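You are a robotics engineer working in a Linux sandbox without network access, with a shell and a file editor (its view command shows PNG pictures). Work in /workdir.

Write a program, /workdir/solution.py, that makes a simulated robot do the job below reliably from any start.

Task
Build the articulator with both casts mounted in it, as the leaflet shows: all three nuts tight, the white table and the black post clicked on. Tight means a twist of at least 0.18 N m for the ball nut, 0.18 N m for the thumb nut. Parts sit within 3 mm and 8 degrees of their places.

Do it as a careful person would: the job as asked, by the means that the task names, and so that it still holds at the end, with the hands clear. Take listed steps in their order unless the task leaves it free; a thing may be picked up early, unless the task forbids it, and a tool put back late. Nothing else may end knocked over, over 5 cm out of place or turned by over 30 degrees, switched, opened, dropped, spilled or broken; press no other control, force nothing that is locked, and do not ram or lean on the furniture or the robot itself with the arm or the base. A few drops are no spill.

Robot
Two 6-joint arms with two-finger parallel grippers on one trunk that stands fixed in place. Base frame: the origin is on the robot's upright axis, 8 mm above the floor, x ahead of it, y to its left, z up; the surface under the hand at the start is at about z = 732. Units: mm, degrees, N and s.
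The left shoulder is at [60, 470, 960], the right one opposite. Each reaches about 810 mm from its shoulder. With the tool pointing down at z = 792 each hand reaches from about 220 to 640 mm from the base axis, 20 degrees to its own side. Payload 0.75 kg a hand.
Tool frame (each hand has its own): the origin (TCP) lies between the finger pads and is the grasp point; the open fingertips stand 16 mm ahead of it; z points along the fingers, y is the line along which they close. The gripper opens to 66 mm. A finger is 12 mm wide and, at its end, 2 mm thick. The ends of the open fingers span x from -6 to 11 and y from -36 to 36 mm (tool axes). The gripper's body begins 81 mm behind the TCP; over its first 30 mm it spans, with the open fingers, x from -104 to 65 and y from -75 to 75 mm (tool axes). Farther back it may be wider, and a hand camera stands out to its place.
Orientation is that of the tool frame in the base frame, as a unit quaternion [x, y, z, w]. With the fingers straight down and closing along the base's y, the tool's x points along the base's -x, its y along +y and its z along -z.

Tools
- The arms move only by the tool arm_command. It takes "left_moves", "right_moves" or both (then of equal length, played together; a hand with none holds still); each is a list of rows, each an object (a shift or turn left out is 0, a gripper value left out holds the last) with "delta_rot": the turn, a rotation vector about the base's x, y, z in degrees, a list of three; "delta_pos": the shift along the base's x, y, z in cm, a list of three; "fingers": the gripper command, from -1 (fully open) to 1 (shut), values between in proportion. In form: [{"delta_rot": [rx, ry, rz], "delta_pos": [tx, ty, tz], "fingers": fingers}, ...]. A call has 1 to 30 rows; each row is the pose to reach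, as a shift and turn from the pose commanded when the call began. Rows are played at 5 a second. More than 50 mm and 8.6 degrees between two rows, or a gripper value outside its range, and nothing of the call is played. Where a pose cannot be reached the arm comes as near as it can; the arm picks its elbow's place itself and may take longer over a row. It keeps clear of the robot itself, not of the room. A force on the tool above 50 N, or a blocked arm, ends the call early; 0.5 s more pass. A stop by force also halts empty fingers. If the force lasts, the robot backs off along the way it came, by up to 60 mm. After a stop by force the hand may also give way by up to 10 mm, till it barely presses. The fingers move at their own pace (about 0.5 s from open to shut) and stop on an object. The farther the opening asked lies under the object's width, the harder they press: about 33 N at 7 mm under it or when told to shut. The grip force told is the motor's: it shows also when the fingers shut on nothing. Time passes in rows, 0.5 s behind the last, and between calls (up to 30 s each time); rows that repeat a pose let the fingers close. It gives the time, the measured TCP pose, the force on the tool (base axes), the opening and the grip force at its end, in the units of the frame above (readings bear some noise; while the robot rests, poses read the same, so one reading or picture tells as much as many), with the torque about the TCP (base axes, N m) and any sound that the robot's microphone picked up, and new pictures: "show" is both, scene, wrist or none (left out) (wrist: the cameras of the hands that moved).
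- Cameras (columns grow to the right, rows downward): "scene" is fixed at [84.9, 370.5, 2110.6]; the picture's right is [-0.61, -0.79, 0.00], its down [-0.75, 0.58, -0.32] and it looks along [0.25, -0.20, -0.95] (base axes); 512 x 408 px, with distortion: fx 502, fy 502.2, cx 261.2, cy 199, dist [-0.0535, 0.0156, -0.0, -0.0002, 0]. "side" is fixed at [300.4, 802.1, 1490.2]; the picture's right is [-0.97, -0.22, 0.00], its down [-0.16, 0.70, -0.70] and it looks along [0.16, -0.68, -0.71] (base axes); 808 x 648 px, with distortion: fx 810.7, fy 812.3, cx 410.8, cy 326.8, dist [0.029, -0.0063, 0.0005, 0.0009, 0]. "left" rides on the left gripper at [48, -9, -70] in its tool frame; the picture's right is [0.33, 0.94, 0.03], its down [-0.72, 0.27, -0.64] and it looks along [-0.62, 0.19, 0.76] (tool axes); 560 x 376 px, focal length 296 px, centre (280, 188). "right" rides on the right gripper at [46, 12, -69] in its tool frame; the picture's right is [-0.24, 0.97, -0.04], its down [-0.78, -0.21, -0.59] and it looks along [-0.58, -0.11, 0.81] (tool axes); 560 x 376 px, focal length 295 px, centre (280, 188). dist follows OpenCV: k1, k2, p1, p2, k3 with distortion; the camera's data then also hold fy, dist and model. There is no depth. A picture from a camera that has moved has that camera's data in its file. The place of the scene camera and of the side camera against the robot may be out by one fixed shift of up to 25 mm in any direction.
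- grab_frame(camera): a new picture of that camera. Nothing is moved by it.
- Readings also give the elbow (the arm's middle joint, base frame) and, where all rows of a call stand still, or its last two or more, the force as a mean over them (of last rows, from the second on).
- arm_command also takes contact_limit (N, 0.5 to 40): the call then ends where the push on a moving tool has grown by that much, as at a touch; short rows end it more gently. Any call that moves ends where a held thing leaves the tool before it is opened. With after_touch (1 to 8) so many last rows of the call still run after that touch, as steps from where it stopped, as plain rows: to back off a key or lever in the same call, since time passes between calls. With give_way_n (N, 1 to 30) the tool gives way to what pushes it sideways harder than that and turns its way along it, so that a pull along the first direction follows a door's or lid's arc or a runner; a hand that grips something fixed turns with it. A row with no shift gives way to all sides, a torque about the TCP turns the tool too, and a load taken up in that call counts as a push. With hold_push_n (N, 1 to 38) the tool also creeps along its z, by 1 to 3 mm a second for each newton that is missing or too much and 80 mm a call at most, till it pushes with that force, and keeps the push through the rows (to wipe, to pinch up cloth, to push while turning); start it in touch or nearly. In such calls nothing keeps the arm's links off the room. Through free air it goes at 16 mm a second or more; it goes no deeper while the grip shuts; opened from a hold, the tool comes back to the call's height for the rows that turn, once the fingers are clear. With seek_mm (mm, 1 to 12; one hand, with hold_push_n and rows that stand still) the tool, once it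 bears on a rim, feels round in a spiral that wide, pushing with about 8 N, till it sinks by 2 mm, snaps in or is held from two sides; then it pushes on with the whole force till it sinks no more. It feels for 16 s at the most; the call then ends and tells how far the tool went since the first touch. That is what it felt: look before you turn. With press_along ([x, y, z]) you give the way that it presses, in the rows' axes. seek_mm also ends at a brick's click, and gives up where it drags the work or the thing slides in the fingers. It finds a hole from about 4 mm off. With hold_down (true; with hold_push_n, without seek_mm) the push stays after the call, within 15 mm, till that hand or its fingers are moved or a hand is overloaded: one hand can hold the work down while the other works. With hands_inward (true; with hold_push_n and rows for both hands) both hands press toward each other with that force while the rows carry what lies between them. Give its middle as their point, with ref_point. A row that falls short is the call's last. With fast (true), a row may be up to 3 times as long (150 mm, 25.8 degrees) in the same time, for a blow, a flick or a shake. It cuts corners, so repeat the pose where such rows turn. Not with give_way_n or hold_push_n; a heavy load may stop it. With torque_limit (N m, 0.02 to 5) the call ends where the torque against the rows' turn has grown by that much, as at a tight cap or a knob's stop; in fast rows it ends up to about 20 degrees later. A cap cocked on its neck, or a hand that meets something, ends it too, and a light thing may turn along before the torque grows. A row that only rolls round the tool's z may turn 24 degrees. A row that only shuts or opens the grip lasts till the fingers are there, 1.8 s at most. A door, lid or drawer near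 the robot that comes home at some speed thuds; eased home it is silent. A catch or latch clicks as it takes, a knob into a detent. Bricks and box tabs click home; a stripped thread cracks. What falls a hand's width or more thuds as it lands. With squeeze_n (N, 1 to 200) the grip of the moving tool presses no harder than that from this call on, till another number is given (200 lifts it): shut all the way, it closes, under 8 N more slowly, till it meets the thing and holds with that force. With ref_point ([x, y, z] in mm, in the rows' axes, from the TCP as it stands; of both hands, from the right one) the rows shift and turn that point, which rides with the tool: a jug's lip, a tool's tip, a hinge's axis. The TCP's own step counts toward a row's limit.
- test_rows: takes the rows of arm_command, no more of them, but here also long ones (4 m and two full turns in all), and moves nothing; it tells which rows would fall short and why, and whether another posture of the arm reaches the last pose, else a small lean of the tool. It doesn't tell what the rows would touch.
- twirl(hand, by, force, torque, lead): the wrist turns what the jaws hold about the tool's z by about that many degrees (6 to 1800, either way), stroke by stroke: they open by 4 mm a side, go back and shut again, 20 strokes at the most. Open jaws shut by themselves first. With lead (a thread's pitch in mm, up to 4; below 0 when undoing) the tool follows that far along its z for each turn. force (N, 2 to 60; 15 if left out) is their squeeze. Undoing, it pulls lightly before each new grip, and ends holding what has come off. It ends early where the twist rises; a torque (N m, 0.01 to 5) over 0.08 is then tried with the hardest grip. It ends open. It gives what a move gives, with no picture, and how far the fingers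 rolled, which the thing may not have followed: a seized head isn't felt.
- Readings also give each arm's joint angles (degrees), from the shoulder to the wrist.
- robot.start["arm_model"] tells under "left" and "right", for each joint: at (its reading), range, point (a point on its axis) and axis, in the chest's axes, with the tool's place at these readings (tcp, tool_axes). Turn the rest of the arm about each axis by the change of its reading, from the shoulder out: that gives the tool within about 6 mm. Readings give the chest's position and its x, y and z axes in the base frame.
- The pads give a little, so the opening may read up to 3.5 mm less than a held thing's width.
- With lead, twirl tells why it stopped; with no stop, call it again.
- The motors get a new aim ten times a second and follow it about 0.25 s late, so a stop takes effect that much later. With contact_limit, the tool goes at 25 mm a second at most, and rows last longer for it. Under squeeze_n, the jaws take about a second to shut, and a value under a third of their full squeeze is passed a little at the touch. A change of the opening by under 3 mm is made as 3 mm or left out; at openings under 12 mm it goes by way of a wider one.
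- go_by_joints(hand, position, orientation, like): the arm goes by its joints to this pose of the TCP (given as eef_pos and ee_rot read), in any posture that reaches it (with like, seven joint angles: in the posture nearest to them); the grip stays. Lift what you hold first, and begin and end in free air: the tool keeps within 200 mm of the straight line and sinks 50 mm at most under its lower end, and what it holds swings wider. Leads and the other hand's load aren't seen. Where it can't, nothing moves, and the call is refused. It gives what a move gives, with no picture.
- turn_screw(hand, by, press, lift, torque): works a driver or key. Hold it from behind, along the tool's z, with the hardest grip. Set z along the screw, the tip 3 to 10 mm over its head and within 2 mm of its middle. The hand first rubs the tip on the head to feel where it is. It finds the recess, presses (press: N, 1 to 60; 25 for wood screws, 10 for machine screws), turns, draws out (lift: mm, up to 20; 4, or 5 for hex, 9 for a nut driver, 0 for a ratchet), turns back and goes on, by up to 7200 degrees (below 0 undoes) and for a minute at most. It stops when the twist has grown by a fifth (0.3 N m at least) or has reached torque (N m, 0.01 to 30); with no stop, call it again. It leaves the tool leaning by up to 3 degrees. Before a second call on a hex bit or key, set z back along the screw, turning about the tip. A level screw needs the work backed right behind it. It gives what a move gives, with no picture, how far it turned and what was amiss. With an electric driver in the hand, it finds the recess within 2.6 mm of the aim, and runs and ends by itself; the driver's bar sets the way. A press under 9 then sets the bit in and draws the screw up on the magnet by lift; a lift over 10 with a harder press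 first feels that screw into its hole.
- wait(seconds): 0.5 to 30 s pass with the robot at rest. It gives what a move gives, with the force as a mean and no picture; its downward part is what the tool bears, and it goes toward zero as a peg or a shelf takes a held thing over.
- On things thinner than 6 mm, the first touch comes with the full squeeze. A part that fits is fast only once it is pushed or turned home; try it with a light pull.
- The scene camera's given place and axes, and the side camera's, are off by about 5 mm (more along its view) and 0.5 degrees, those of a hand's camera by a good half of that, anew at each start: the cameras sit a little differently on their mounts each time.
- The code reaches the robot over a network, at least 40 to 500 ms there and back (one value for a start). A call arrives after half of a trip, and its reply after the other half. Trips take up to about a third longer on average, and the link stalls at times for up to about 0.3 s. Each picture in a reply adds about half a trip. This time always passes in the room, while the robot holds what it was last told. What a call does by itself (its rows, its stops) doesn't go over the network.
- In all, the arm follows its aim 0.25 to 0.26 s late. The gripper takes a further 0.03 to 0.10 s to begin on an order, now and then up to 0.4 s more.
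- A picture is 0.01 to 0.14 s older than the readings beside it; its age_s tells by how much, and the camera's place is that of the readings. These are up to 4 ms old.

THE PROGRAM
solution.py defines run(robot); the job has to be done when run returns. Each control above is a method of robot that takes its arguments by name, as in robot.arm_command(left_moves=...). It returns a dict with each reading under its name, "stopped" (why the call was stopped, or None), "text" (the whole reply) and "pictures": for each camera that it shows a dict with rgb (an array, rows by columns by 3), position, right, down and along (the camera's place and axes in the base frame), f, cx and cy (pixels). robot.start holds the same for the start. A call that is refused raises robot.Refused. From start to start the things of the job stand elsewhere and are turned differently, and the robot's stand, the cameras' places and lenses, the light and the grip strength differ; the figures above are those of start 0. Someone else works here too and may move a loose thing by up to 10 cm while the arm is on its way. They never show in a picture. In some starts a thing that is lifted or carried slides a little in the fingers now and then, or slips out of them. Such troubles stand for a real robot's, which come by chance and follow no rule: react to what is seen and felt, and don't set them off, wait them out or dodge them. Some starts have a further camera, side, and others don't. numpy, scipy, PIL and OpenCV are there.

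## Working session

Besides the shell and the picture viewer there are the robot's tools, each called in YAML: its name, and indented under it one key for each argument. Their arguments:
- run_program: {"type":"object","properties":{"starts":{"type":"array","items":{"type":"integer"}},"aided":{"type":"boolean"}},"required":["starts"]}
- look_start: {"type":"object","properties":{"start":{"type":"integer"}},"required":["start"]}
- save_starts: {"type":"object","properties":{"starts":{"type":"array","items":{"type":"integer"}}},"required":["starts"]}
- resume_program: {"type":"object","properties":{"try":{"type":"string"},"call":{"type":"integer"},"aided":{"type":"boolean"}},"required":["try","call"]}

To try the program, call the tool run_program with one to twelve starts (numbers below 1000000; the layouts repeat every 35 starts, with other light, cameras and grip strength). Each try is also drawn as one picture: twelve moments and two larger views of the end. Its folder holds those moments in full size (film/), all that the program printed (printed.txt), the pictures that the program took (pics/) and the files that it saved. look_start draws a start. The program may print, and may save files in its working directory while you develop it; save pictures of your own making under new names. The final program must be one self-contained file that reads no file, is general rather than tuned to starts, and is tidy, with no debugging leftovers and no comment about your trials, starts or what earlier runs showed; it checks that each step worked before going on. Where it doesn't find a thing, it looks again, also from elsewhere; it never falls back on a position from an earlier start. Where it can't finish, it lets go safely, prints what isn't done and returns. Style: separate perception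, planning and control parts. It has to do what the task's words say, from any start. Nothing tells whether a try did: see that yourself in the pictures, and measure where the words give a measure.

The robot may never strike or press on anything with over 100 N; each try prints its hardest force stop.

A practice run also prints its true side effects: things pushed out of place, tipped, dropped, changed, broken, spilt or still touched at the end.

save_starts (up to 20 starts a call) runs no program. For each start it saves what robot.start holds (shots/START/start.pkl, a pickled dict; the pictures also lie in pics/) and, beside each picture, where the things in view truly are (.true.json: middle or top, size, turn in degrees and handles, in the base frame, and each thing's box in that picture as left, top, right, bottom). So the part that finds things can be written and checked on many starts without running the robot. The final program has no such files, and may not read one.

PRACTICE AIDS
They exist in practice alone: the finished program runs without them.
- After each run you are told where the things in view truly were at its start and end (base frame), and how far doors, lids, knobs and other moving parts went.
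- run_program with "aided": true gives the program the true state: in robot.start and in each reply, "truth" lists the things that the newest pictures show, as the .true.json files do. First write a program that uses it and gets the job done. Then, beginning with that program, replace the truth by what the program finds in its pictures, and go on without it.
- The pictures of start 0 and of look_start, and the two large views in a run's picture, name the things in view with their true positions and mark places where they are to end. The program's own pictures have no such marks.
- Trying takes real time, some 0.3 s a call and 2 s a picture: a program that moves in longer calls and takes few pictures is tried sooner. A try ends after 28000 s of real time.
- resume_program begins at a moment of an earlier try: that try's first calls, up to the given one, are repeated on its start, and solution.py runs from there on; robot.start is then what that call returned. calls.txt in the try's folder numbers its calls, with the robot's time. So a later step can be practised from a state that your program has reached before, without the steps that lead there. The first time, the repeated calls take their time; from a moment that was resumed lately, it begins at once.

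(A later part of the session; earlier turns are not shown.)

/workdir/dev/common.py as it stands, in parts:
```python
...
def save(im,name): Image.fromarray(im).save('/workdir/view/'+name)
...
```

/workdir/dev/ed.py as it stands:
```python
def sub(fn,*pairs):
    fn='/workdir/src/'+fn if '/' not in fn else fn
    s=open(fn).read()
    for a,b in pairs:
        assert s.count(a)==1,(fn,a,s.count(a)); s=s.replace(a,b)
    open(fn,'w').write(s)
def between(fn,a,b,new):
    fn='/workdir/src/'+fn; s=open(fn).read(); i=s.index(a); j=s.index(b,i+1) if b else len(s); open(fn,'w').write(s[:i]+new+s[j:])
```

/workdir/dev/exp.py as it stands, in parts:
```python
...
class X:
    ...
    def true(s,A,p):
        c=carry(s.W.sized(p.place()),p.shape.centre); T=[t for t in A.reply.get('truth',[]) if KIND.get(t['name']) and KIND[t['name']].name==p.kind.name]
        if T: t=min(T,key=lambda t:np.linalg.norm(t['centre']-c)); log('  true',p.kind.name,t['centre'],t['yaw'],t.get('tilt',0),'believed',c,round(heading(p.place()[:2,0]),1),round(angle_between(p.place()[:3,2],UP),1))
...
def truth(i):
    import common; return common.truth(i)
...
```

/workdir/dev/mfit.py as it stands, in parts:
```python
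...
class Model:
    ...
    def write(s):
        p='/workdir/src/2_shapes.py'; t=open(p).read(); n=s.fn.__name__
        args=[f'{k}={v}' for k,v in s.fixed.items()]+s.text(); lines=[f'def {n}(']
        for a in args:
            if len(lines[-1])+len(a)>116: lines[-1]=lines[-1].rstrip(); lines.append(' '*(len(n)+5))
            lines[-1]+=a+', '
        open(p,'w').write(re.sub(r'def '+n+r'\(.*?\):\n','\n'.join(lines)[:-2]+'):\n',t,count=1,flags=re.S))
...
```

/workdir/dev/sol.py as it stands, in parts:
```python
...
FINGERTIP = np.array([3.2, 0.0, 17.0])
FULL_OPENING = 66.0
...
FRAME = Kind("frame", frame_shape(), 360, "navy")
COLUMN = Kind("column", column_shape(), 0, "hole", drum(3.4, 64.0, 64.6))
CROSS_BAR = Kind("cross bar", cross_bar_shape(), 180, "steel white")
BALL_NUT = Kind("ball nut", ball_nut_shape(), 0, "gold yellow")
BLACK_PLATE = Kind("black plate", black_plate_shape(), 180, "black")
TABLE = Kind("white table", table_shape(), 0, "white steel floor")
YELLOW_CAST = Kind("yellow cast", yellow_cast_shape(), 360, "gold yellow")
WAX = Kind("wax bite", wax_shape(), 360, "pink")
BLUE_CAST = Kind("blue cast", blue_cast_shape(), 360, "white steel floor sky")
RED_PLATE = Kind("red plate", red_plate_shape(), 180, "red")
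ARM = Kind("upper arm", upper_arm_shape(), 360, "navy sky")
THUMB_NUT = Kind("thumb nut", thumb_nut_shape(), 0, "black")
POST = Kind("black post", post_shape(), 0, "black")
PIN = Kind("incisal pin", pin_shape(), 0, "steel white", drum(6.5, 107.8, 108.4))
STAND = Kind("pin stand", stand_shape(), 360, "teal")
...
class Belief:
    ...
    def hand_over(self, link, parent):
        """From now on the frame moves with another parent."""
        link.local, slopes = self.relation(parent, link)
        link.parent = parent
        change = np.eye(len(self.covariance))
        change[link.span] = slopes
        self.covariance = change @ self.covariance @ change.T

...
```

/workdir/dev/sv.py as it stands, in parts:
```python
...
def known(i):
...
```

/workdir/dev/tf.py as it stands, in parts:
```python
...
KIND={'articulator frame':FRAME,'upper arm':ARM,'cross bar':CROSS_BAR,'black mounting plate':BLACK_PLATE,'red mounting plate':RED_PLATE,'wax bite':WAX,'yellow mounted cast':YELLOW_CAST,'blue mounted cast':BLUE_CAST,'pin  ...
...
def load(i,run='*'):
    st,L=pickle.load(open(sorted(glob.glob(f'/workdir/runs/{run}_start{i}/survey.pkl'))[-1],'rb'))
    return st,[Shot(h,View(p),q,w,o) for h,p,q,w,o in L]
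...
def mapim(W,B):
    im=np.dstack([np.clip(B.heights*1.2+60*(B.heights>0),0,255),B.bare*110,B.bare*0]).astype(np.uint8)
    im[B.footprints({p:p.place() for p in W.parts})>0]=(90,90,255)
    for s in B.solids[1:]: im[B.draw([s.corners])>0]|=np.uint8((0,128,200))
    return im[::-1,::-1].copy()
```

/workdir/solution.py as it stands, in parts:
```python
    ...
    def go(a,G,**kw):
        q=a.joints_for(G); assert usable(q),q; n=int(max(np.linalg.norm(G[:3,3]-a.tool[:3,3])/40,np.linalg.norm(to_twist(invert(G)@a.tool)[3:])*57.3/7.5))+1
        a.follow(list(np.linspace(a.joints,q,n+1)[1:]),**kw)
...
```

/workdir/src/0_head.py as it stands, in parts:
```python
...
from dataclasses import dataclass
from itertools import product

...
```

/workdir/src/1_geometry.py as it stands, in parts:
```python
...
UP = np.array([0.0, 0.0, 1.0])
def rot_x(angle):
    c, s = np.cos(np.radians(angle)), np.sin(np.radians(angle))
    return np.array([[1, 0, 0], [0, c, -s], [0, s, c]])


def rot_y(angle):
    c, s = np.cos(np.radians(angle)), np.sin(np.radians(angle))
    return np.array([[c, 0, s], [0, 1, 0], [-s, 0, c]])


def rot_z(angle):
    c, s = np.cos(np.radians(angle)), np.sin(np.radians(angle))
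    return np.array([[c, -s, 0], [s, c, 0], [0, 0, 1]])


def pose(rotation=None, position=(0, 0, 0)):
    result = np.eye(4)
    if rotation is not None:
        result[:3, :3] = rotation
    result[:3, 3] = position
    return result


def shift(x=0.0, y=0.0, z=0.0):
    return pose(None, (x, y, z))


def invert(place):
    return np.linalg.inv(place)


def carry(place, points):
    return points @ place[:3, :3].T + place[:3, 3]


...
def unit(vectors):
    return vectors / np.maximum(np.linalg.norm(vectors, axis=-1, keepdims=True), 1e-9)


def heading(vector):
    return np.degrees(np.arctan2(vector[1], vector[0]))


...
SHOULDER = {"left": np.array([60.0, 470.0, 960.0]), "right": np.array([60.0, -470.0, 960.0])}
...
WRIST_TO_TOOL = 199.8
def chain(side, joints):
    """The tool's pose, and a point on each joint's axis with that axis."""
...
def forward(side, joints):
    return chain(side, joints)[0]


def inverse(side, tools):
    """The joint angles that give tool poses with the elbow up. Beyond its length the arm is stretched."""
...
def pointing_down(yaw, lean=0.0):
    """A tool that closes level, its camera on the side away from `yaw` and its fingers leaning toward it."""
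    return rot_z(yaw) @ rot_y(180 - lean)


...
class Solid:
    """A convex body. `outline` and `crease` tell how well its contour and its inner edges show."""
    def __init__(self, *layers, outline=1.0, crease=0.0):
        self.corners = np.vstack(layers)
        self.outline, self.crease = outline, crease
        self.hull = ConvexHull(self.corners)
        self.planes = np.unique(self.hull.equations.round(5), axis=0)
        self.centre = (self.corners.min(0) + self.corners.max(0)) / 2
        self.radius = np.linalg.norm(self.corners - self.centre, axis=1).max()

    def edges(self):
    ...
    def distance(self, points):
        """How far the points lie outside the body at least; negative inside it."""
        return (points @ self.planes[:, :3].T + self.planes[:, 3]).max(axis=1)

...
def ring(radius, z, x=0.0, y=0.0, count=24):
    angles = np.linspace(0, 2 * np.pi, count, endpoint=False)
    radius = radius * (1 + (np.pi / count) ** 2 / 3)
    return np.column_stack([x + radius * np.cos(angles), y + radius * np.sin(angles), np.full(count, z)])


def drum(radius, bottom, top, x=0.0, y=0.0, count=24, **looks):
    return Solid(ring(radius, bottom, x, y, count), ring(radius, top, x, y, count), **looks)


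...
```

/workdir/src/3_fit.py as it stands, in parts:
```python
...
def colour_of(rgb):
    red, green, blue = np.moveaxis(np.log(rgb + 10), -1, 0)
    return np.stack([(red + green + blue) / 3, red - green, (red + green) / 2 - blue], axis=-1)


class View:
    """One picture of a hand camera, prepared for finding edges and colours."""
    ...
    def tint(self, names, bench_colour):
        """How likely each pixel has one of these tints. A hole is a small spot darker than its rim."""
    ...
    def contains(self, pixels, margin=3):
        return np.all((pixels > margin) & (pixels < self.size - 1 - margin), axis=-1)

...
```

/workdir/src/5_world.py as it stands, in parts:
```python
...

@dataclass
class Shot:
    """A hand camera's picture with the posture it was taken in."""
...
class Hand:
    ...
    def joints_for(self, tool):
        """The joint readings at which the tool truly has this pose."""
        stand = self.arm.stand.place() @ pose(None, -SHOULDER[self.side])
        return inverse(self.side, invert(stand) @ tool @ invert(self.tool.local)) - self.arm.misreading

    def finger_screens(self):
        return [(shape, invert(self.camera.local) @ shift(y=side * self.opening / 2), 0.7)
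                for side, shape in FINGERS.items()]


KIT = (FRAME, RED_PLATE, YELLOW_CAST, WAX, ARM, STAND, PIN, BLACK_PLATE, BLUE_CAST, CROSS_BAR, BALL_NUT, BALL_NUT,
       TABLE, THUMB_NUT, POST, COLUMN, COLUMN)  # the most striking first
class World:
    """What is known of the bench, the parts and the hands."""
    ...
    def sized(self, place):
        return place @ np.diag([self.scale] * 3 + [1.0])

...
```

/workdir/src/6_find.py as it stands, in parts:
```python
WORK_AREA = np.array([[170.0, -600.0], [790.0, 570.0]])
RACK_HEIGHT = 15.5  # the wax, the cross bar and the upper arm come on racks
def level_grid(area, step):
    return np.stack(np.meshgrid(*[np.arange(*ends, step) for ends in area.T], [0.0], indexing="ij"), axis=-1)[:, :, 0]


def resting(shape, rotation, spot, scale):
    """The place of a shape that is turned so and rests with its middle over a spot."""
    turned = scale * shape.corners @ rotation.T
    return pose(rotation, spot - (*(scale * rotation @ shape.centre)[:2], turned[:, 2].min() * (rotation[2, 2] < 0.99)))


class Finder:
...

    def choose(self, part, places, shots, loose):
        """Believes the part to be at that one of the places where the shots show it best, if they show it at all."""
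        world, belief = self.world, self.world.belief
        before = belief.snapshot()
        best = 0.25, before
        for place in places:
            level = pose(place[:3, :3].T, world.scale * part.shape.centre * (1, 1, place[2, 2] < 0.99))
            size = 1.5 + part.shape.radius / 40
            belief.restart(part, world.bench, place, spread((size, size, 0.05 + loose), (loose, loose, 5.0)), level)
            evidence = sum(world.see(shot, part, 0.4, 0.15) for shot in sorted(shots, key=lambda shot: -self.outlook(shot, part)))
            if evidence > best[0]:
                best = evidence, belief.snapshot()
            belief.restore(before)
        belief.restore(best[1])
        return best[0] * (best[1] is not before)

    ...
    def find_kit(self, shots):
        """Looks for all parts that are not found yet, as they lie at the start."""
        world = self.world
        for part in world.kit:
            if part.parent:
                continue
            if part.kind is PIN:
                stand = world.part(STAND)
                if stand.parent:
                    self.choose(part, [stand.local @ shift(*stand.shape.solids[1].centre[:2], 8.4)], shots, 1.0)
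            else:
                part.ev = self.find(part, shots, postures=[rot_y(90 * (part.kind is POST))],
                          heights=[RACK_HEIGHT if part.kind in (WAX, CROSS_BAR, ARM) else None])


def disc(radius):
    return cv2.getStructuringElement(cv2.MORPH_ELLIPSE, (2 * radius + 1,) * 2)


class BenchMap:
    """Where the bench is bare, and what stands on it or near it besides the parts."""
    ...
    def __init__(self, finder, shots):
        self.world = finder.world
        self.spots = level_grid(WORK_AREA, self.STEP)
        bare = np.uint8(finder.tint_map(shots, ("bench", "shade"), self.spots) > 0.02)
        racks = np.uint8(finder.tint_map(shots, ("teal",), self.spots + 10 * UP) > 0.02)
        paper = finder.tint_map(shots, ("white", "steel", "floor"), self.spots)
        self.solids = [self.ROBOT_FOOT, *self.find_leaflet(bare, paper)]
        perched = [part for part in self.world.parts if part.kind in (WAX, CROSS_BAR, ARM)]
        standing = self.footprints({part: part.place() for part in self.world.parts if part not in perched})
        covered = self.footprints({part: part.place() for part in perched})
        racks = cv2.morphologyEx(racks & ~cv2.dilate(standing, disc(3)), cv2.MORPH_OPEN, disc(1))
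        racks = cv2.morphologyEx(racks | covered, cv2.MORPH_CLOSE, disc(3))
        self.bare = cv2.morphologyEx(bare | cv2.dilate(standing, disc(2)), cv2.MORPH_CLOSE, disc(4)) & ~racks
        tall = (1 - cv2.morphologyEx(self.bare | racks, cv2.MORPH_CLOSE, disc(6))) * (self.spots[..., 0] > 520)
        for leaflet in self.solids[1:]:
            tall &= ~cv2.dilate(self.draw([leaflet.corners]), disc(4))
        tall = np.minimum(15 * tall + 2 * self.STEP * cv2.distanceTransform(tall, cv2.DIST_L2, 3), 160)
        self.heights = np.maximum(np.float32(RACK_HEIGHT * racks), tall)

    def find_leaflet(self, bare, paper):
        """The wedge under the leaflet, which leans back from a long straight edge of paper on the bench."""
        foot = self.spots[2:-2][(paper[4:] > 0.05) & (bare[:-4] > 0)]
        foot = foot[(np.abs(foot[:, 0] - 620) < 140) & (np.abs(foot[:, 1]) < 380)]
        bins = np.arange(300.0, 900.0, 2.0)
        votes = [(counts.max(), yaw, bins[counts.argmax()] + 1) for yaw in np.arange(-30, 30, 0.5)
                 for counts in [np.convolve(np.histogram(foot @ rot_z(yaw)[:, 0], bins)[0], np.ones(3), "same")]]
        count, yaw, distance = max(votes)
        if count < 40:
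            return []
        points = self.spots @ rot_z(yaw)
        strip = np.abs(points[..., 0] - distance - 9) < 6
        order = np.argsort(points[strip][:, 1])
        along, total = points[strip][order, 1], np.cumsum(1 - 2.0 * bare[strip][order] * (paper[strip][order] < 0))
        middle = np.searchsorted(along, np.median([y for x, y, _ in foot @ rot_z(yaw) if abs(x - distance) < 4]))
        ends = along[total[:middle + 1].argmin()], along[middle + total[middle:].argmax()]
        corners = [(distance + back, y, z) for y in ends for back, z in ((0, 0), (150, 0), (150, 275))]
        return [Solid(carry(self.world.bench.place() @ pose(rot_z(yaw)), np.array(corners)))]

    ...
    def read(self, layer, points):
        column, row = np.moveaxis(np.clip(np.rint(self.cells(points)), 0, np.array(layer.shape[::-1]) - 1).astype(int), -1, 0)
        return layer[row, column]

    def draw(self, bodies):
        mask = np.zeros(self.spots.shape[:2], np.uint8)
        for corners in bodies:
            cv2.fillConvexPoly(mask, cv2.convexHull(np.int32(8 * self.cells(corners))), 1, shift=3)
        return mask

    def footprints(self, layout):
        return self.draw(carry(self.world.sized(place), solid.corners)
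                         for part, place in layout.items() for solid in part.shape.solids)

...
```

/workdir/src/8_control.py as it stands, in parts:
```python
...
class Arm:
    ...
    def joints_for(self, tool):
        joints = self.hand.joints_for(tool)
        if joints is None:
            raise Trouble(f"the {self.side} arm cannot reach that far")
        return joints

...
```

View /workdir/view/a.png

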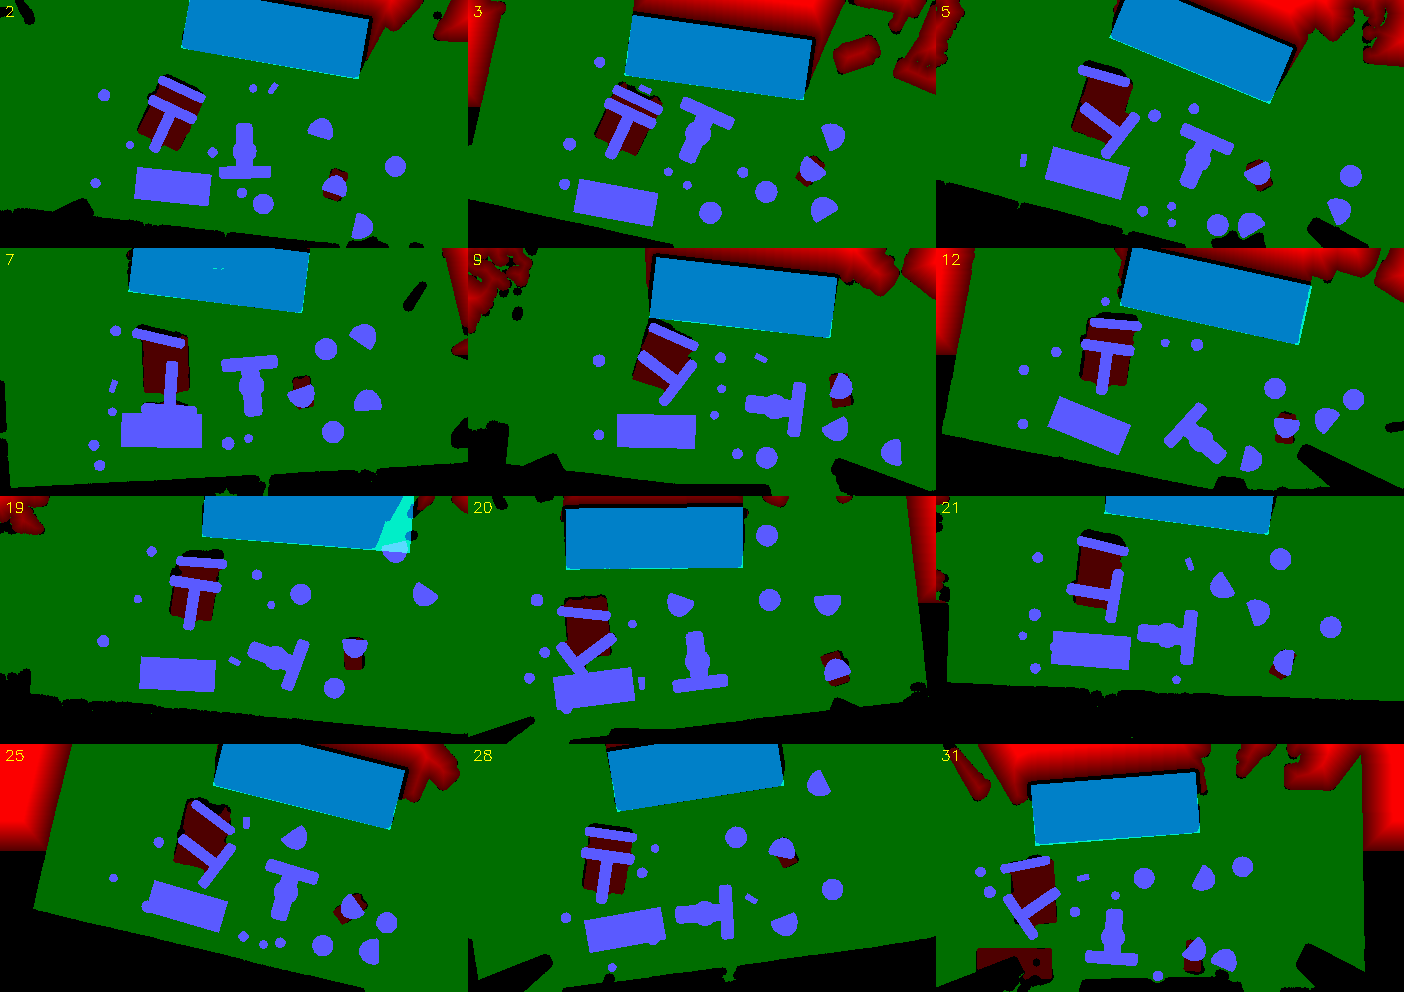

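```bash
cd /workdir/dev; export OPENBLAS_NUM_THREADS=1; python - <<'E'
from ed import *
sub('6_find.py',('(paper[strip][order] < 0))','(paper[strip][order] < 0.05))'),
('def choose(self, part, places, shots, loose):','def choose(self, part, places, shots, loose, enough=0.25):'),('best = 0.25, before','best = enough, before'),('8.4)], shots, 1.0)','8.4)], shots, 1.0, -1.0)'))
E
cat > ../src/7_plan.py <<'E'


# ======================================================================================
# Planning
# ======================================================================================

@dataclass
class Step:
    """A line of the leaflet: a part goes to its seat, which it meets `entry` mm before it is down."""

    kind: Kind
    seat: tuple  # in the frame's axes
    entry: float
    fastening: str = ""
    guide: Kind = FRAME  # the part that it has to be lined up with


STEPS = (Step(COLUMN, (-53.4, 54.4, 16.0), 84.0), Step(COLUMN, (53.4, 54.4, 16.0), 84.0),
         Step(CROSS_BAR, (0.0, 54.4, 81.6), 18.0),
         Step(BALL_NUT, (-53.4, 54.4, 91.7), 8.0, "screw"), Step(BALL_NUT, (53.4, 54.4, 91.7), 8.0, "screw"),
         Step(BLACK_PLATE, (0.0, 0.0, 13.3), 5.0), Step(TABLE, (0.0, -54.6, 13.3), 7.0, "click"),
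         Step(YELLOW_CAST, (0.0, 0.0, 22.9), 6.0), Step(WAX, (0.0, 0.0, 57.0), 4.0), Step(BLUE_CAST, (0.0, 0.0, 63.0), 4.0),
         Step(RED_PLATE, (0.0, 0.0, 100.0), 7.0, guide=BLUE_CAST), Step(ARM, (0.0, 0.0, 109.0), 20.0, guide=RED_PLATE),
         Step(THUMB_NUT, (0.0, 0.0, 118.6), 10.0, "screw", ARM), Step(POST, (0.0, 54.4, 121.4), 9.0, "click", ARM),
         Step(PIN, (0.0, -54.4, 26.5), 94.0, guide=ARM))


@dataclass
class Hold:
    """How an upright part is taken: over what width, with the fingertips how far up its sides."""

    width: float
    tips: float
    top: float  # where the sides end
    yaws: tuple = tuple(range(0, 360, 15))
    spots: tuple = ((0.0, 0.0),)  # the best first
    tilts: tuple = (0,)


SLANTS = (0, -5, 5, -10, 10, -14, 14, -18, 18, -24, 24, -30, 30, -36, 36)
HOLDS = {FRAME: Hold(41.8, 3.0, 13.3, (90, 270), ((0, -33), (0, -43))),
         COLUMN: Hold(19.4, 45.0, 65.0),
         CROSS_BAR: Hold(21.4, 1.5, 9.6, (0, 180), ((0, 0), (-19, 0), (19, 0), (-30, 0), (30, 0)), SLANTS),
         BALL_NUT: Hold(25.0, 2.0, 9.3),
         BLACK_PLATE: Hold(52.0, 2.0, 9.6),
         TABLE: Hold(29.0, 3.0, 12.5),
         YELLOW_CAST: Hold(47.8, 12.0, 22.3, (0, 180), ((0, 0.6),), SLANTS[:9]),
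         WAX: Hold(46.0, 1.0, 8.6, (0, 180), ((0, 0.6),), SLANTS[:7]),
         BLUE_CAST: Hold(47.4, 22.0, 36.0, (0, 180), tilts=SLANTS[:9]),
         RED_PLATE: Hold(52.0, 2.0, 9.2),
         ARM: Hold(27.0, 1.5, 9.6, (90, 270), ((0, 22), (0, 5), (0, -12)), SLANTS[:9]),
         THUMB_NUT: Hold(25.0, 5.0, 14.4),
         POST: Hold(13.2, 14.0, 26.6),
         PIN: Hold(14.0, 98.0, 109.0)}
LEANS = (0, -8, 8, -15, 15, -22, 22, -30, 30, 38, 45, 49)
NUT_PAD = np.array([2.2, 0.0, 17.0])  # the point of the fingertips that lies on the axis of a nut

JOINT_RANGE = np.array([[-110, -45, 27, -125, 18, -168], [110, 68, 168, 125, 123, 168]])
JOINT_EASE = np.array([[-90, -30, 45, -70, 35, -150], [90, 60, 150, 70, 110, 150]])
OTHER = {"left": "right", "right": "left"}
RELAY_COST = 12.0  # of putting a part down on the way and taking it anew


def strain(joints):
    """A cost that grows toward the joints' stops, the stretched elbow and the straight wrist."""
    beyond = np.maximum(*[(joints - ease) / (limit - ease) for ease, limit in zip(JOINT_EASE, JOINT_RANGE)]).clip(0)
    return np.where(beyond < 1, 3 * beyond ** 2, np.inf).sum(axis=-1)


@cache
def gripper_balls(opening):
    """Balls that fill the fingers, the gripper's body, its two cameras and the wrist: x, y, z and radius."""
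    balls = [(0, y, -103, 27) for y in range(-57, 58, 19)] + [(0, 0, z, 45) for z in (-135, -165, -200)]
    balls += [(47, y, -78, 20) for y in (-10, 10)] + [(35, 0, -102, 27), (-45, 0, -114, 27), (-82, 0, -108, 32)]
    for z in (16, 14, 11, 7, 2, -4, -11, -19, -28, -37, -46, -57, -68, -78):
        back, front, inner, outer = (np.interp(-z, (-17, 16, 45, 80), edge) for edge in
                                     ((-1.8, -12, -21, -26), (8.2, 14, 25, 14), (0.1, 3.2, 6, 8), (1.7, 16, 31, 25)))
        radius = min((outer - inner) / 2, 6.0)
        balls += [(x, side * (opening / 2 + y), z, radius) for x in np.linspace(back + radius, front - radius, 4)
                  for y in {inner + radius, outer - radius} for side in (-1, 1)]
    return np.array(balls, float)


def upright(place):
    return place[2, 2] > 0.8


def twins(kind):
    """The turns about its z that leave a part as it is."""
    return np.array([pose(rot_z(yaw)) for yaw in range(0, 360, kind.period or 15)])


@dataclass
class Grasp:
    tool: np.ndarray  # in the part's axes
    width: float
    cost: float

    @property
    def opening(self):
        return min(round(self.width) + 15, FULL_OPENING)


@dataclass
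class Leg:
    """One hand takes a part and puts it at a place, turned there to one of its twins."""

    cost: float = np.inf
    side: str = None
    grasp: Grasp = None
    place: np.ndarray = None
    twin: np.ndarray = None


class Obstacles:
    """What a hand has to keep clear of, with the parts at given places."""

    def __init__(self, bench, layout, solids=()):
        self.bench, self.solids, self.known = bench, [*bench.solids, *solids], {}
        self.bodies = [(part.shape, invert(bench.world.sized(place))) for part, place in layout.items()]

    def gaps(self, points, radii, far):
        """How far balls stay from each of the obstacles that are near them."""
        heights = np.where(radii > 8, self.bench.read(self.bench.broad_heights, points), self.bench.read(self.bench.heights, points))
        gaps = [(points[:, 2] - radii - heights - self.bench.world.bench_height).min()]
        gaps += [(solid.distance(points) - radii).min() for solid in self.solids]
        for shape, back in self.bodies:
            local = carry(back, points)
            near = np.all((local > shape.bounds[0] - far - radii[:, None]) & (local < shape.bounds[1] + far + radii[:, None]), axis=1)
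            if near.any():
                gaps.append(min((solid.distance(local[near]) - radii[near]).min() for solid in shape.solids))
        return np.array(gaps)

    def crowding(self, tool, opening):
        """A cost that grows as a hand that comes down to a pose nears something beside it."""
        key = np.rint(tool * (100, 100, 100, 1)).astype(int).tobytes(), opening
        if key not in self.known:
            balls = gripper_balls(opening)
            points, large = carry(tool, balls[:, :3]), balls[:, 3] > 8
            gaps = self.gaps(np.vstack([points + 3 * UP, points[large] + 30 * UP]), np.append(balls[:, 3], balls[large, 3]), 12)
            self.known[key] = np.inf if gaps.min() < -9 else np.sum((5 - gaps).clip(0) ** 2 / 3 + (12 - gaps).clip(0) / 16)
        return self.known[key]


class Planner:
    """Chooses grasps, relays, the place to build at and the ways through the air."""

    def __init__(self, world, bench):
        self.world, self.bench = world, bench

    def layout(self, without=None):
        return {part: part.place() for part in self.world.parts if part is not without}

    # ---- Grasps ----

    def grasps(self, kind, place):
        """The ways to take a part that lies at a place."""
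        if not upright(place):
            return self.odd_grasps(kind, place)
        return upright_grasps(kind, round(self.world.scale, 2))

    def odd_grasps(self, kind, place):
        """The ways to take a part that lies on its side or on its head: across its main body."""
        body = max(kind.shape.solids, key=lambda solid: solid.hull.volume)
        corners = self.world.scale * body.corners @ place[:3, :3].T
        above = self.world.scale * (body.centre - kind.shape.corners) @ place[2, :3]
        along = heading(place[:3, 2] if abs(place[2, 2]) < 0.8 else place[:3, 0])
        result = []
        for turn in range(0, 360, 15 if abs(place[2, 2]) > 0.8 and not kind.period else 90):
            width = np.ptp(corners @ rot_z(along + turn)[:, 1])
            for lean, tilt in product(LEANS, SLANTS[:11] if width < FULL_OPENING - 6 else ()):
                rotation = place[:3, :3].T @ pointing_down(along + turn, lean) @ rot_x(tilt)
                depth = np.clip((above.max() - 1.5 - 5 * abs(np.sin(np.radians(lean)))) / np.cos(np.radians(lean)), 2.5, 5.0)
                tool = pose(rotation, self.world.scale * body.centre - rotation @ (FINGERTIP - depth * UP))
                result.append(Grasp(tool, width, (lean / 45) ** 2 + (tilt / 7) ** 2))
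        return result

    def leg(self, part, start, place, obstacles, sides=SHOULDER, step=None):
        """The best way to take a part from one place to another in one go."""
        grasps = self.grasps(part.kind, start)
        if step and (step.fastening == "screw" or step.kind is POST):
            grasps = [grasp for grasp in grasps if grasp.tool[2, 2] < -0.999]
        tools, turns = np.array([grasp.tool for grasp in grasps]).reshape(-1, 4, 4), twins(part.kind)
        own = np.array([grasp.cost for grasp in grasps]) * (2 if step else 1)
        picks, puts, best = start @ tools, (place @ turns)[:, None] @ tools, Leg()
        for side in sides:
            hand = self.world.hands[side]
            costs = own + strain(hand.joints_for(picks)) + np.where(puts[..., 2, 2] < -0.64, 0, np.inf)
            some = np.nonzero(costs < np.inf)
            costs[some] += np.maximum(*[strain(hand.joints_for(shift(z=rise) @ puts[some]))
                                        for rise in (0, step.entry + 10 if step else 10)])
            for turn, index in zip(*np.unravel_index(np.argsort(costs, axis=None), costs.shape)):
                cost, grasp = costs[turn, index], grasps[index]
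                if cost >= best.cost - 1.5:
                    break
                cost += obstacles.crowding(picks[index], grasp.opening)
                if cost < best.cost:
                    cost += obstacles.crowding(puts[turn, index], round(grasp.width) + 6)
                if cost < best.cost:
                    best = Leg(cost, side, grasp, place, turns[turn])
        return best

    def relay_spots(self, part, layout):
        """Bare spots of the bench that lie well for both hands or for one."""
        spots, room = self.bench.spots, self.bench.room(layout) - np.hypot(*part.shape.corners[:, :2].T).max()
        reaches = [np.abs(np.linalg.norm(spots[..., :2] - shoulder[:2], axis=-1) - 470) for shoulder in SHOULDER.values()]
        costs, result = np.where(room > 10, 1.5 * (65 - room).clip(0), np.inf), []
        for reach in [np.maximum(*reaches)] * 4 + [reach + 0.2 * np.maximum(*reaches) for reach in reaches] * 2:
            cell = np.unravel_index(np.argmin(costs + reach), costs.shape)
            if costs[cell] < np.inf:
                result.append(spots[cell] + self.world.bench_height * UP)
                costs[np.linalg.norm(spots - spots[cell], axis=-1) < 55] = np.inf
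        return result

    def way(self, part, start, seat, obstacles, sides, step, spots, relays):
        """The first leg of the best way to a seat with so many relays at most, and that way's whole cost."""
        first = self.leg(part, start, seat, obstacles, sides, step) if upright(start) else Leg()
        least, stops = first.cost, []
        if relays and start[2, 2] > -0.8:
            stops += [rot_z(yaw) for yaw in range(0, part.kind.period or 1, 30)]
        if relays > 1:
            stops += [rot_z(yaw) @ rot_x(-90) for yaw in range(0, 360, 45)]
        for rotation, spot in product(stops, spots):
            if least < RELAY_COST * (1 if upright(rotation) else 2) + 4:
                break
            leg = self.leg(part, start, resting(part.shape, rotation, spot, self.world.scale), obstacles)
            if leg.cost + RELAY_COST < least:
                rest = self.way(part, leg.place, seat, obstacles, sides, step, [spot], 0 if upright(rotation) else 1)[1]
                if leg.cost + RELAY_COST + rest < least:
                    first, least = leg, leg.cost + RELAY_COST + rest
        return first, least

    def next_leg(self, part, seat, sides=SHOULDER, step=None):
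        layout, start = self.layout(part), part.place()
        return self.way(part, start, seat, Obstacles(self.bench, layout), sides, step, self.relay_spots(part, layout),
                        1 if upright(start) else 2)

    # ---- Pressing ----

    def poke(self, sides, point, obstacles, lean_cost):
        """The cost, hand and tool pose with which shut fingertips press best on a point."""
        yaws, leans = np.array(list(product(range(0, 360, 15), (0, -8, 8, -16, 16, -24, 24, -32, 32)))).T
        tools = np.array([pose(rotation, point + 5 * abs(rotation[2, 0]) * UP - rotation @ FINGERTIP)
                          for rotation in map(pointing_down, yaws, leans)])
        best = np.inf, None, None
        for side in sides:
            costs = lean_cost * (leans / 16) ** 2 + strain(self.world.hands[side].joints_for(tools))
            for index in np.argsort(costs):
                if costs[index] >= best[0] - 1.0:
                    break
                best = min(best, (costs[index] + obstacles.crowding(tools[index], 0), side, tools[index]), key=lambda way: way[0])
        return best

    def sweep(self, side, seat):
        """The room that a hand and its forearm take up while they turn a nut."""
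        x, y, z = seat[:3, 3]
        joints = chain(side, inverse(side, pose(pointing_down(0), (x, y, z + 25))))[1]
        forearm = Solid(*[ring(60, joint[2] + rise, *joint[:2], 8) for joint in joints[2:4] for rise in (-55, 55)])
        return [forearm, drum(95, z + 65, z + 170, x, y, 12), drum(122, z + 100, z + 190, x, y, 12)]

    def brace(self, side, frame, seat, layout):
        """How the other hand holds the frame down while this one turns a nut."""
        point = carry(self.world.sized(frame), np.array([0.0, -36.0, 13.3]))
        return self.poke([OTHER[side]], point, Obstacles(self.bench, layout, self.sweep(side, seat)), 0.3)

    def screwing_sides(self, step, frame, layout):
        """The hands that can turn a step's nut, each with its cost."""
        seat, costs = self.seat(step, frame), {}
        for side, hand in self.world.hands.items():
            outward = pointing_down(heading(seat[:3, 3] - SHOULDER[side]))
            cost = 4 * strain(hand.joints_for(pose(outward, seat[:3, 3] + 45 * UP)))
            if cost < np.inf and step.kind is BALL_NUT:
                cost += self.brace(side, frame, seat, layout)[0]
            if cost < 20:
                costs[side] = cost
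        return {side: cost for side, cost in costs.items() if cost < min(costs.values()) + 5}

    # ---- The place to build at ----

    def seat(self, step, frame):
        return frame @ shift(*self.world.scale * np.array(step.seat))

    def building_cost(self, frame, steps, limit):
        """What the steps would cost with the frame at a place, counted only up to a limit."""
        base = self.world.part(FRAME)
        layout = {part: frame @ part.local if part.parent is base else part.place() for part in self.world.parts}
        layout[base], total = frame, 0.0
        loose = [part for part in layout if part.parent is self.world.bench]
        for step in steps:
            seat = self.seat(step, frame)
            sides = self.screwing_sides(step, frame, layout) if step.fastening == "screw" else dict.fromkeys(SHOULDER, 0)
            part = next(part for part in loose if part.kind is step.kind)
            start, obstacles = layout.pop(part), Obstacles(self.bench, layout)
            cost = self.leg(part, start, seat, obstacles, sides, step).cost if upright(start) else np.inf
            if cost > RELAY_COST + 2:
                cost = min(cost, RELAY_COST + 2 + self.leg(part, shift(z=60) @ seat, seat, obstacles, sides, step).cost)
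            total += cost + min(sides.values(), default=np.inf)
            if total >= limit:
                return np.inf
            loose.remove(part)
            layout[part] = seat
        return total

    def site(self, steps):
        """Where the frame should stand for the steps that are left, or None if it stands well."""
        frame = self.world.part(FRAME)
        layout = self.layout(frame)
        room, spots = self.bench.room(layout), self.bench.spots[::4, ::4].reshape(-1, 3) + self.world.bench_height * UP
        spots = spots[(spots[:, 0] < 560) & (np.abs(spots[:, 1]) < 330) & (self.bench.read(room, spots) > 35)]
        nuts = np.array([step.seat for step in STEPS if step.fastening == "screw"])
        options = []
        for yaw in range(0, 360, 15):
            margin = self.bench.read(room, spots[:, None] + self.world.scale * frame.shape.points[::12] @ rot_z(yaw).T).min(axis=1)
            reaches = np.array([np.linalg.norm((spots[:, None] + nuts @ rot_z(yaw).T - shoulder)[..., :2], axis=-1)
                                for shoulder in SHOULDER.values()])
            costs = 3 * (reaches.min(axis=0).max(axis=1) - 525).clip(0) + reaches[..., -1].max(axis=0).clip(545)
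            costs += np.where(margin > 8, 1.5 * (35 - margin).clip(0), np.inf)
            for _ in range(3):
                options.append((costs.min(), pose(rot_z(yaw), spots[costs.argmin()])))
                costs[np.linalg.norm(spots - spots[costs.argmin()], axis=1) < 50] = np.inf
        best, least = None, self.building_cost(frame.place(), steps, np.inf) - RELAY_COST
        obstacles = Obstacles(self.bench, layout)
        for rank, (rough, place) in enumerate(sorted(options, key=lambda option: option[0])):
            if rough == np.inf or rank > 24 and least < np.inf:
                break
            cost = min(self.leg(frame, frame.place(), place, obstacles).cost,
                       2 * RELAY_COST + self.leg(frame, place, place, obstacles).cost)
            cost += self.building_cost(place, steps, least - cost) if cost < least else 0
            if cost < least:
                best, least = place, cost
        self.least = least
        return best

    # ---- Ways through the air ----

    def flight(self, side, start, goal, load=None, solids=()):
        """The postures that take a hand up, across above all that is in the way, and down."""
        hand, balls = self.world.hands[side], gripper_balls(FULL_OPENING)
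        if load:
            corners = carry(self.world.sized(load.local), load.shape.points[::max(1, len(load.shape.points) // 80)])
            balls = np.vstack([balls, np.column_stack([corners, np.full(len(corners), 4.0)])])
        obstacles = Obstacles(self.bench, self.layout(load), solids)

        def span(tool):
            return tool[:3, 3] - WRIST_TO_TOOL * tool[:3, 2] - SHOULDER[side]

        def lifted(tool, share, cruise, reach):
            rise = max(0.0, self.world.bench_height + cruise - (carry(tool, balls[:, :3])[:, 2] - balls[:, 3]).min())
            reach += max(0.0, np.linalg.norm(span(tool)) - reach) * (1 - share ** 2)
            x, y, z = span(tool) + share * rise * UP
            inward = max(0.0, 1 - np.sqrt(reach ** 2 - z ** 2) / np.hypot(x, y))
            return np.clip(hand.joints_for(shift(-inward * x, -inward * y, share * rise) @ tool), *JOINT_RANGE)

        best = -np.inf, None
        for cruise, reach in ((85, 590), (125, 585), (160, 575), (195, 565), (230, 540), (270, 520)):
            up, down = ([lifted(tool, share, cruise, reach) for share in (0.3, 0.65, 1.0)] for tool in (start, goal))
            count = int(np.abs((down[-1] - up[-1]) / (4.5, 6, 8, 8, 8, 8)).max()) + 2
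            across = [lifted(hand.tool_at(joints), 1.0, cruise, reach) for joints in np.linspace(up[-1], down[-1], count)]
            gap = min(obstacles.gaps(carry(hand.tool_at(joints), balls[:, :3]), balls[:, 3], 25).min() for joints in across)
            if gap > best[0]:
                best = gap, [*up, *across[1:-1], *down[::-1], hand.joints_for(goal)]
            if gap > 22:
                break
        path = best[1]
        return [joints for joints, after in zip(path, path[1:]) if np.abs(after - joints).max() > 0.3] + path[-1:]

    def viewpoints(self, side, target, distance):
        """Tool poses from which the camera sees a point clear of the fingers, the easiest first."""
        hand, obstacles, options = self.world.hands[side], Obstacles(self.bench, self.layout()), []
        sight = hand.camera.local[:3, 3] + distance * unit(np.array([22.0, 0.0, 17.0]) - hand.camera.local[:3, 3])
        for yaw, lean in product(range(0, 360, 30), (-25, -12, 0, 15, 30)):
            tool = pose(pointing_down(yaw, lean), target - pointing_down(yaw, lean) @ sight)
            cost = strain(hand.joints_for(tool)) + ((lean + 12) / 25) ** 2
            if cost < np.inf and obstacles.crowding(shift(z=-25) @ tool, FULL_OPENING) < 1:
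                options.append((cost, tool))
        return sorted(options, key=lambda option: option[0])
E
python - <<'E'
from ed import *
sub('7_plan.py',('''@dataclass
class Leg:''','''@cache
def upright_grasps(kind, scale):
    """The ways to take an upright part, leaning about the line that the fingers close along or tilting across it."""
    hold, result = HOLDS[kind], []
    for spot, yaw, lean, tilt in product(hold.spots, hold.yaws, LEANS, hold.tilts):
        rotation, slant = pointing_down(yaw, lean) @ rot_x(tilt), abs(np.sin(np.radians(tilt)))
        tips = hold.tips + 5 * abs(rotation[2, 0]) + np.clip(hold.top - 3 - hold.tips - slant * hold.width / 2, 0, 20 * slant)
        depth = max(0.0, min(6.0, (hold.top - tips) / 2))
        tip = scale * np.array([*spot, tips]) - depth * rotation[:, 2] * (1, 1, 0) / rotation[2, 2]
        grasp = Grasp(pose(rotation, tip - rotation @ FINGERTIP), scale * hold.width,
                      (lean / 26) ** 2 + (tilt / 8) ** 2 + np.linalg.norm(np.subtract(spot, hold.spots[0])) / 20)
        body = gripper_balls(grasp.opening)
        body = body[body[:, 2] < -30]
        if min((solid.distance(carry(grasp.tool, body[:, :3])) - body[:, 3]).min() for solid in kind.shape.solids) > 3:
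            result.append(grasp)
    return result


@dataclass
class Leg:'''))
sub('0_head.py',('from itertools','from functools import cache\nfrom itertools'))
sub('1_geometry.py',('''        self.centre = (self.corners.min(0) + self.corners.max(0)) / 2
        self.radius = np.linalg.norm(self.corners - self.centre, axis=1).max()
        self.height''','''        self.bounds = self.corners.min(0), self.corners.max(0)
        self.centre = sum(self.bounds) / 2
        self.radius = np.linalg.norm(self.corners - self.centre, axis=1).max()
        self.height'''))
sub('6_find.py',('racks), tall)\n','racks), tall)\n        self.broad_heights = cv2.dilate(self.heights, disc(7))\n'))
sub('5_world.py',('''    def finger_screens(self):''','''    def tool_at(self, joints):
        return self.arm.stand.place() @ pose(None, -SHOULDER[self.side]) @ forward(self.side, joints + self.arm.misreading)

    def finger_screens(self):'''))
sub('8_control.py',('if joints is None:','if joints[2] < 20 or joints[1] > 69.5 or joints[4] > 125.5 or abs(joints[5]) > 174:'))
E
../build.sh
python - <<'E'
s=open('tf.py').read()
s=s.replace("STARTS=","""import copyreg,sol
def kind_of(n): return next(k for k in KIT if k.name==n)
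def shape_of(n): return kind_of(n).shape
sol.kind_of=kind_of; sol.shape_of=shape_of; kind_of.__module__=shape_of.__module__='sol'
copyreg.pickle(Kind,lambda k:(kind_of,(k.name,))); copyreg.pickle(Shape,lambda s:(shape_of,(next(k.name for k in KIT if k.shape is s),)))
STARTS=""",1)
s+='''
def fake(i):
    """world from truth, bench map from real survey if there is one"""
    import os
    T=common.truth(i); W=World(common.start(i)); z=np.median([t['centre'][2]-t['size'][2]/2 for t in T if 'plate' in t['name'] or 'cast' in t['name']]); W.bench.local=shift(z=z)
    W.belief.scale=max(next(t for t in T if t['name']=='cross bar')['size'])/129.8
    for t in T:
        k=KIND[t['name']]; p=next(p for p in W.kit if p.kind is k and not p.parent); h=t['centre'][2]-z-(6.7 if k is POST else t['size'][2]/2)
        p.parent=W.bench; p.local=resting(k.shape,rot_z(t['yaw'])@rot_y(90*(k is POST)),np.r_[t['centre'][:2],h*(h>3)],W.scale)
    B=BenchMap.__new__(BenchMap); B.world=W; B.spots=S=level_grid(WORK_AREA,B.STEP); st=common.start(i); V=[]
    for c in ('scene','side'):
        p=st['pictures'][c]; R=np.array([p['right'],p['down'],p['along']]); K=np.array([[p['f'],0,p['cx']],[0,p.get('fy',p['f']),p['cy']],[0,0,1]])
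        pr=lambda X:cv2.projectPoints((X-p['position'])@R.T,np.zeros(3),np.zeros(3),K,np.array(p['dist'],float))[0][:,0]
        import json
        J=json.load(open(glob.glob(f'/workdir/shots/{i}/pics/*{c}.true.json')[0]))['things']; key=[k for k in J[0] if 'box' in k][0]
        d=np.median([np.reshape(t[key],(2,2)).mean(0)-.5-pr(np.array([t['centre']],float))[0] for t in J],0)
        u=np.float32(pr(S.reshape(-1,3)+(0,0,z+4))+d).reshape(*S.shape[:2],2); v=View(p); im=v.read(v.image,u); ok=v.contains(u)
        b=np.median(colour_of(im[ok&(abs(S[...,0]-450)<130)&(im.max(2)>70)]),0); V.append([v.read(v.tint(n,b),u)*ok for n in (('bench','shade'),('teal',),('white','steel','floor'))])
    bare,teal,paper=np.max(V,0); bare=np.uint8(bare>.5)
    pin=W.part(PIN).local[:3,3]*(1,1,0); sd=W.part(STAND); sd.parent=W.bench
    sd.local=max((pose(rot_z(y),pin-rot_z(y)@(19.3,-71.6,0)) for y in range(-30,31)),key=lambda P:teal[B.footprints({sd:P})>0].mean())
    B.solids=[B.ROBOT_FOOT,*B.find_leaflet(bare,paper-.5-bare)]
    per=[p for p in W.parts if p.kind in (WAX,CROSS_BAR,ARM)]; stg=cv2.dilate(B.footprints({p:p.place() for p in W.parts if p not in per}),disc(6))
    racks=cv2.morphologyEx(cv2.morphologyEx(np.uint8(teal>.5)&~stg,cv2.MORPH_OPEN,disc(1))|B.footprints({p:p.place() for p in per}),cv2.MORPH_CLOSE,disc(3))
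    hull=B.draw([np.array([p.place()[:3,3] for p in W.parts if p.place()[0,3]<540])])
    B.bare=cv2.morphologyEx(bare|hull,cv2.MORPH_CLOSE,disc(6))&~racks; B.heights=np.float32(racks*RACK_HEIGHT); B.broad_heights=cv2.dilate(B.heights,disc(7)); return W,B
'''
open('tf.py','w').write(s)
E
cat > tp.py <<'E'
from tf import *
def desc(leg,p):
    T=p.place()@leg.grasp.tool; tl=np.degrees(np.arcsin(T[2,1])); ln=np.degrees(np.arctan2(-T[2,0],-T[2,2]))
    return f"{leg.side[0]}{ln:.0f}"+(f"t{tl:.0f}" if abs(tl)>1 else '')+(f"({leg.cost:.0f})" if leg.cost>6 else '')
for i in map(int,sys.argv[1:]):
    W,B=fake(i); P=Planner(W,B); F=W.part(FRAME); t=time.time(); site=P.site(STEPS); t1=time.time()-t; o=[]; im=mapim(W,B)
    def bring(p,seat,sides=SHOULDER,step=None):
        s=[]
        for k in range(4):
            leg,c=P.next_leg(p,seat,sides,step)
            if not leg.side: s.append('FAIL'); break
            s.append(desc(leg,p)); p.local=invert(W.bench.place())@leg.place@leg.twin
            if leg.place is seat: break
        p.local=invert(W.bench.place())@seat; o.append(p.kind.name.split()[-1][:3].replace('cas',p.kind.name[:3]).replace('pla',p.kind.name[:3])+':'+'>'.join(s).replace('-0','0'))
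    if site is not None: bring(F,site); im[B.footprints({F:site})>0]=(255,255,0)
    for st in STEPS:
        p=next(p for p in W.parts if p.kind is st.kind and p.parent is W.bench)
        bring(p,P.seat(st,F.place()),P.screwing_sides(st,F.place(),P.layout()) if st.fastening=='screw' else SHOULDER,st); W.belief.hand_over(p,F)
    print(i,f'{t1:.0f}s {time.time()-t-t1:.0f}s c{P.least:.0f}',F.place()[:2,3].round(),round(heading(F.place()[:3,0])),*o,flush=True); np.save(f'/tmp/im{i}',im)
E
python tp.py 0 2 4 > /tmp/a.txt 2>&1 & python tp.py 1 3 5 >/tmp/b.txt 2>&1; wait; cat /tmp/a.txt /tmp/b.txt
```

```text
Traceback (most recent call last):
  File "/workdir/dev/tp.py", line 6, in <module>
    W,B=fake(i); P=Planner(W,B); F=W.part(FRAME); t=time.time(); site=P.site(STEPS); t1=time.time()-t; o=[]; im=mapim(W,B)
        ~~~~^^^
  File "/workdir/dev/tf.py", line 64, in fake
    d=np.median([np.reshape(t[key],(2,2)).mean(0)-.5-pr(np.array([t['centre']],float))[0] for t in J],0)
                            ~^^^^^
KeyError: 'box'
Traceback (most recent call last):
  File "/workdir/dev/tp.py", line 6, in <module>
    W,B=fake(i); P=Planner(W,B); F=W.part(FRAME); t=time.time(); site=P.site(STEPS); t1=time.time()-t; o=[]; im=mapim(W,B)
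        ~~~~^^^
  File "/workdir/dev/tf.py", line 64, in fake
    d=np.median([np.reshape(t[key],(2,2)).mean(0)-.5-pr(np.array([t['centre']],float))[0] for t in J],0)
                            ~^^^^^
KeyError: 'box'
```

```bash
cd /workdir/dev; export OPENBLAS_NUM_THREADS=1; sed -i 's/\[0\] for t in J\],0)/[0] for t in J if key in t],0)/' tf.py; python tp.py 0 2 4 > /tmp/a.txt 2>&1 & python tp.py 1 3 5 >/tmp/b.txt 2>&1; wait; cat /tmp/a.txt /tmp/b.txt
```

```text
0 6s 1s c96 [390.  60.] -15 fra:l0 col:l0 col:l0 bar:l0 nut:l0(8) nut:l0 bla:r-30 tab:l0 yel:r-15t-14(11) bit:r15t5(9) blu:r-22t-5 red:l30 arm:l0 nut:r-8>l0 pos:l45t-4>l0 pin:l8
2 4s 6s cinf [408. -40.] 92 col:l22 col:r22 bar:l-15t-5 nut:FAIL nut:FAIL bla:r-8 tab:l22 yel:r8>r8t14(7) bit:r0t5 blu:r0 red:r0 arm:l-8t5 nut:l15>r0 pos:r15>r45>r0 pin:r15
4 6s 2s c92 [310.  60.] 30 fra:l8 col:l-8 col:l0 bar:l0 nut:l0 nut:l0 bla:l-8 tab:l-8 yel:l-16t-17(13) bit:r0t-5 blu:r8 red:r8 arm:l-8t-5 nut:r22>l0 pos:r46t10(13)>l0 pin:l0
1 7s 7s cinf [365. -30.] 100 col:l15 col:l0 bar:l23t17(18) nut:FAIL nut:FAIL bla:r0 tab:l8 yel:r-15t-14(11) bit:r0t-5 blu:r0 red:r0 arm:l-8 nut:r30>r0 pos:r45t-4>r45>r0 pin:l22
3 7s 1s c83 [380.  30.] 30 fra:l0 col:l0 col:l0 bar:l8t-5(6) nut:l0 nut:l-15>l0 bla:r8 tab:l8 yel:r0t10(7) bit:r0t-5 blu:r8 red:l0 arm:l-8t-5 nut:r0>l0 pos:l49t3(16)>l0 pin:l22
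5 8s 5s c84 [389. -85.] -113 col:r-8 col:r0 bar:l45t7(10) nut:l15>r0 nut:r0 bla:r-22 tab:l15 yel:r0t-14(7) bit:r0t-5 blu:r-15 red:r-8 arm:l-30 nut:r30>r0 pos:l50t12(18)>r0 pin:l22
```

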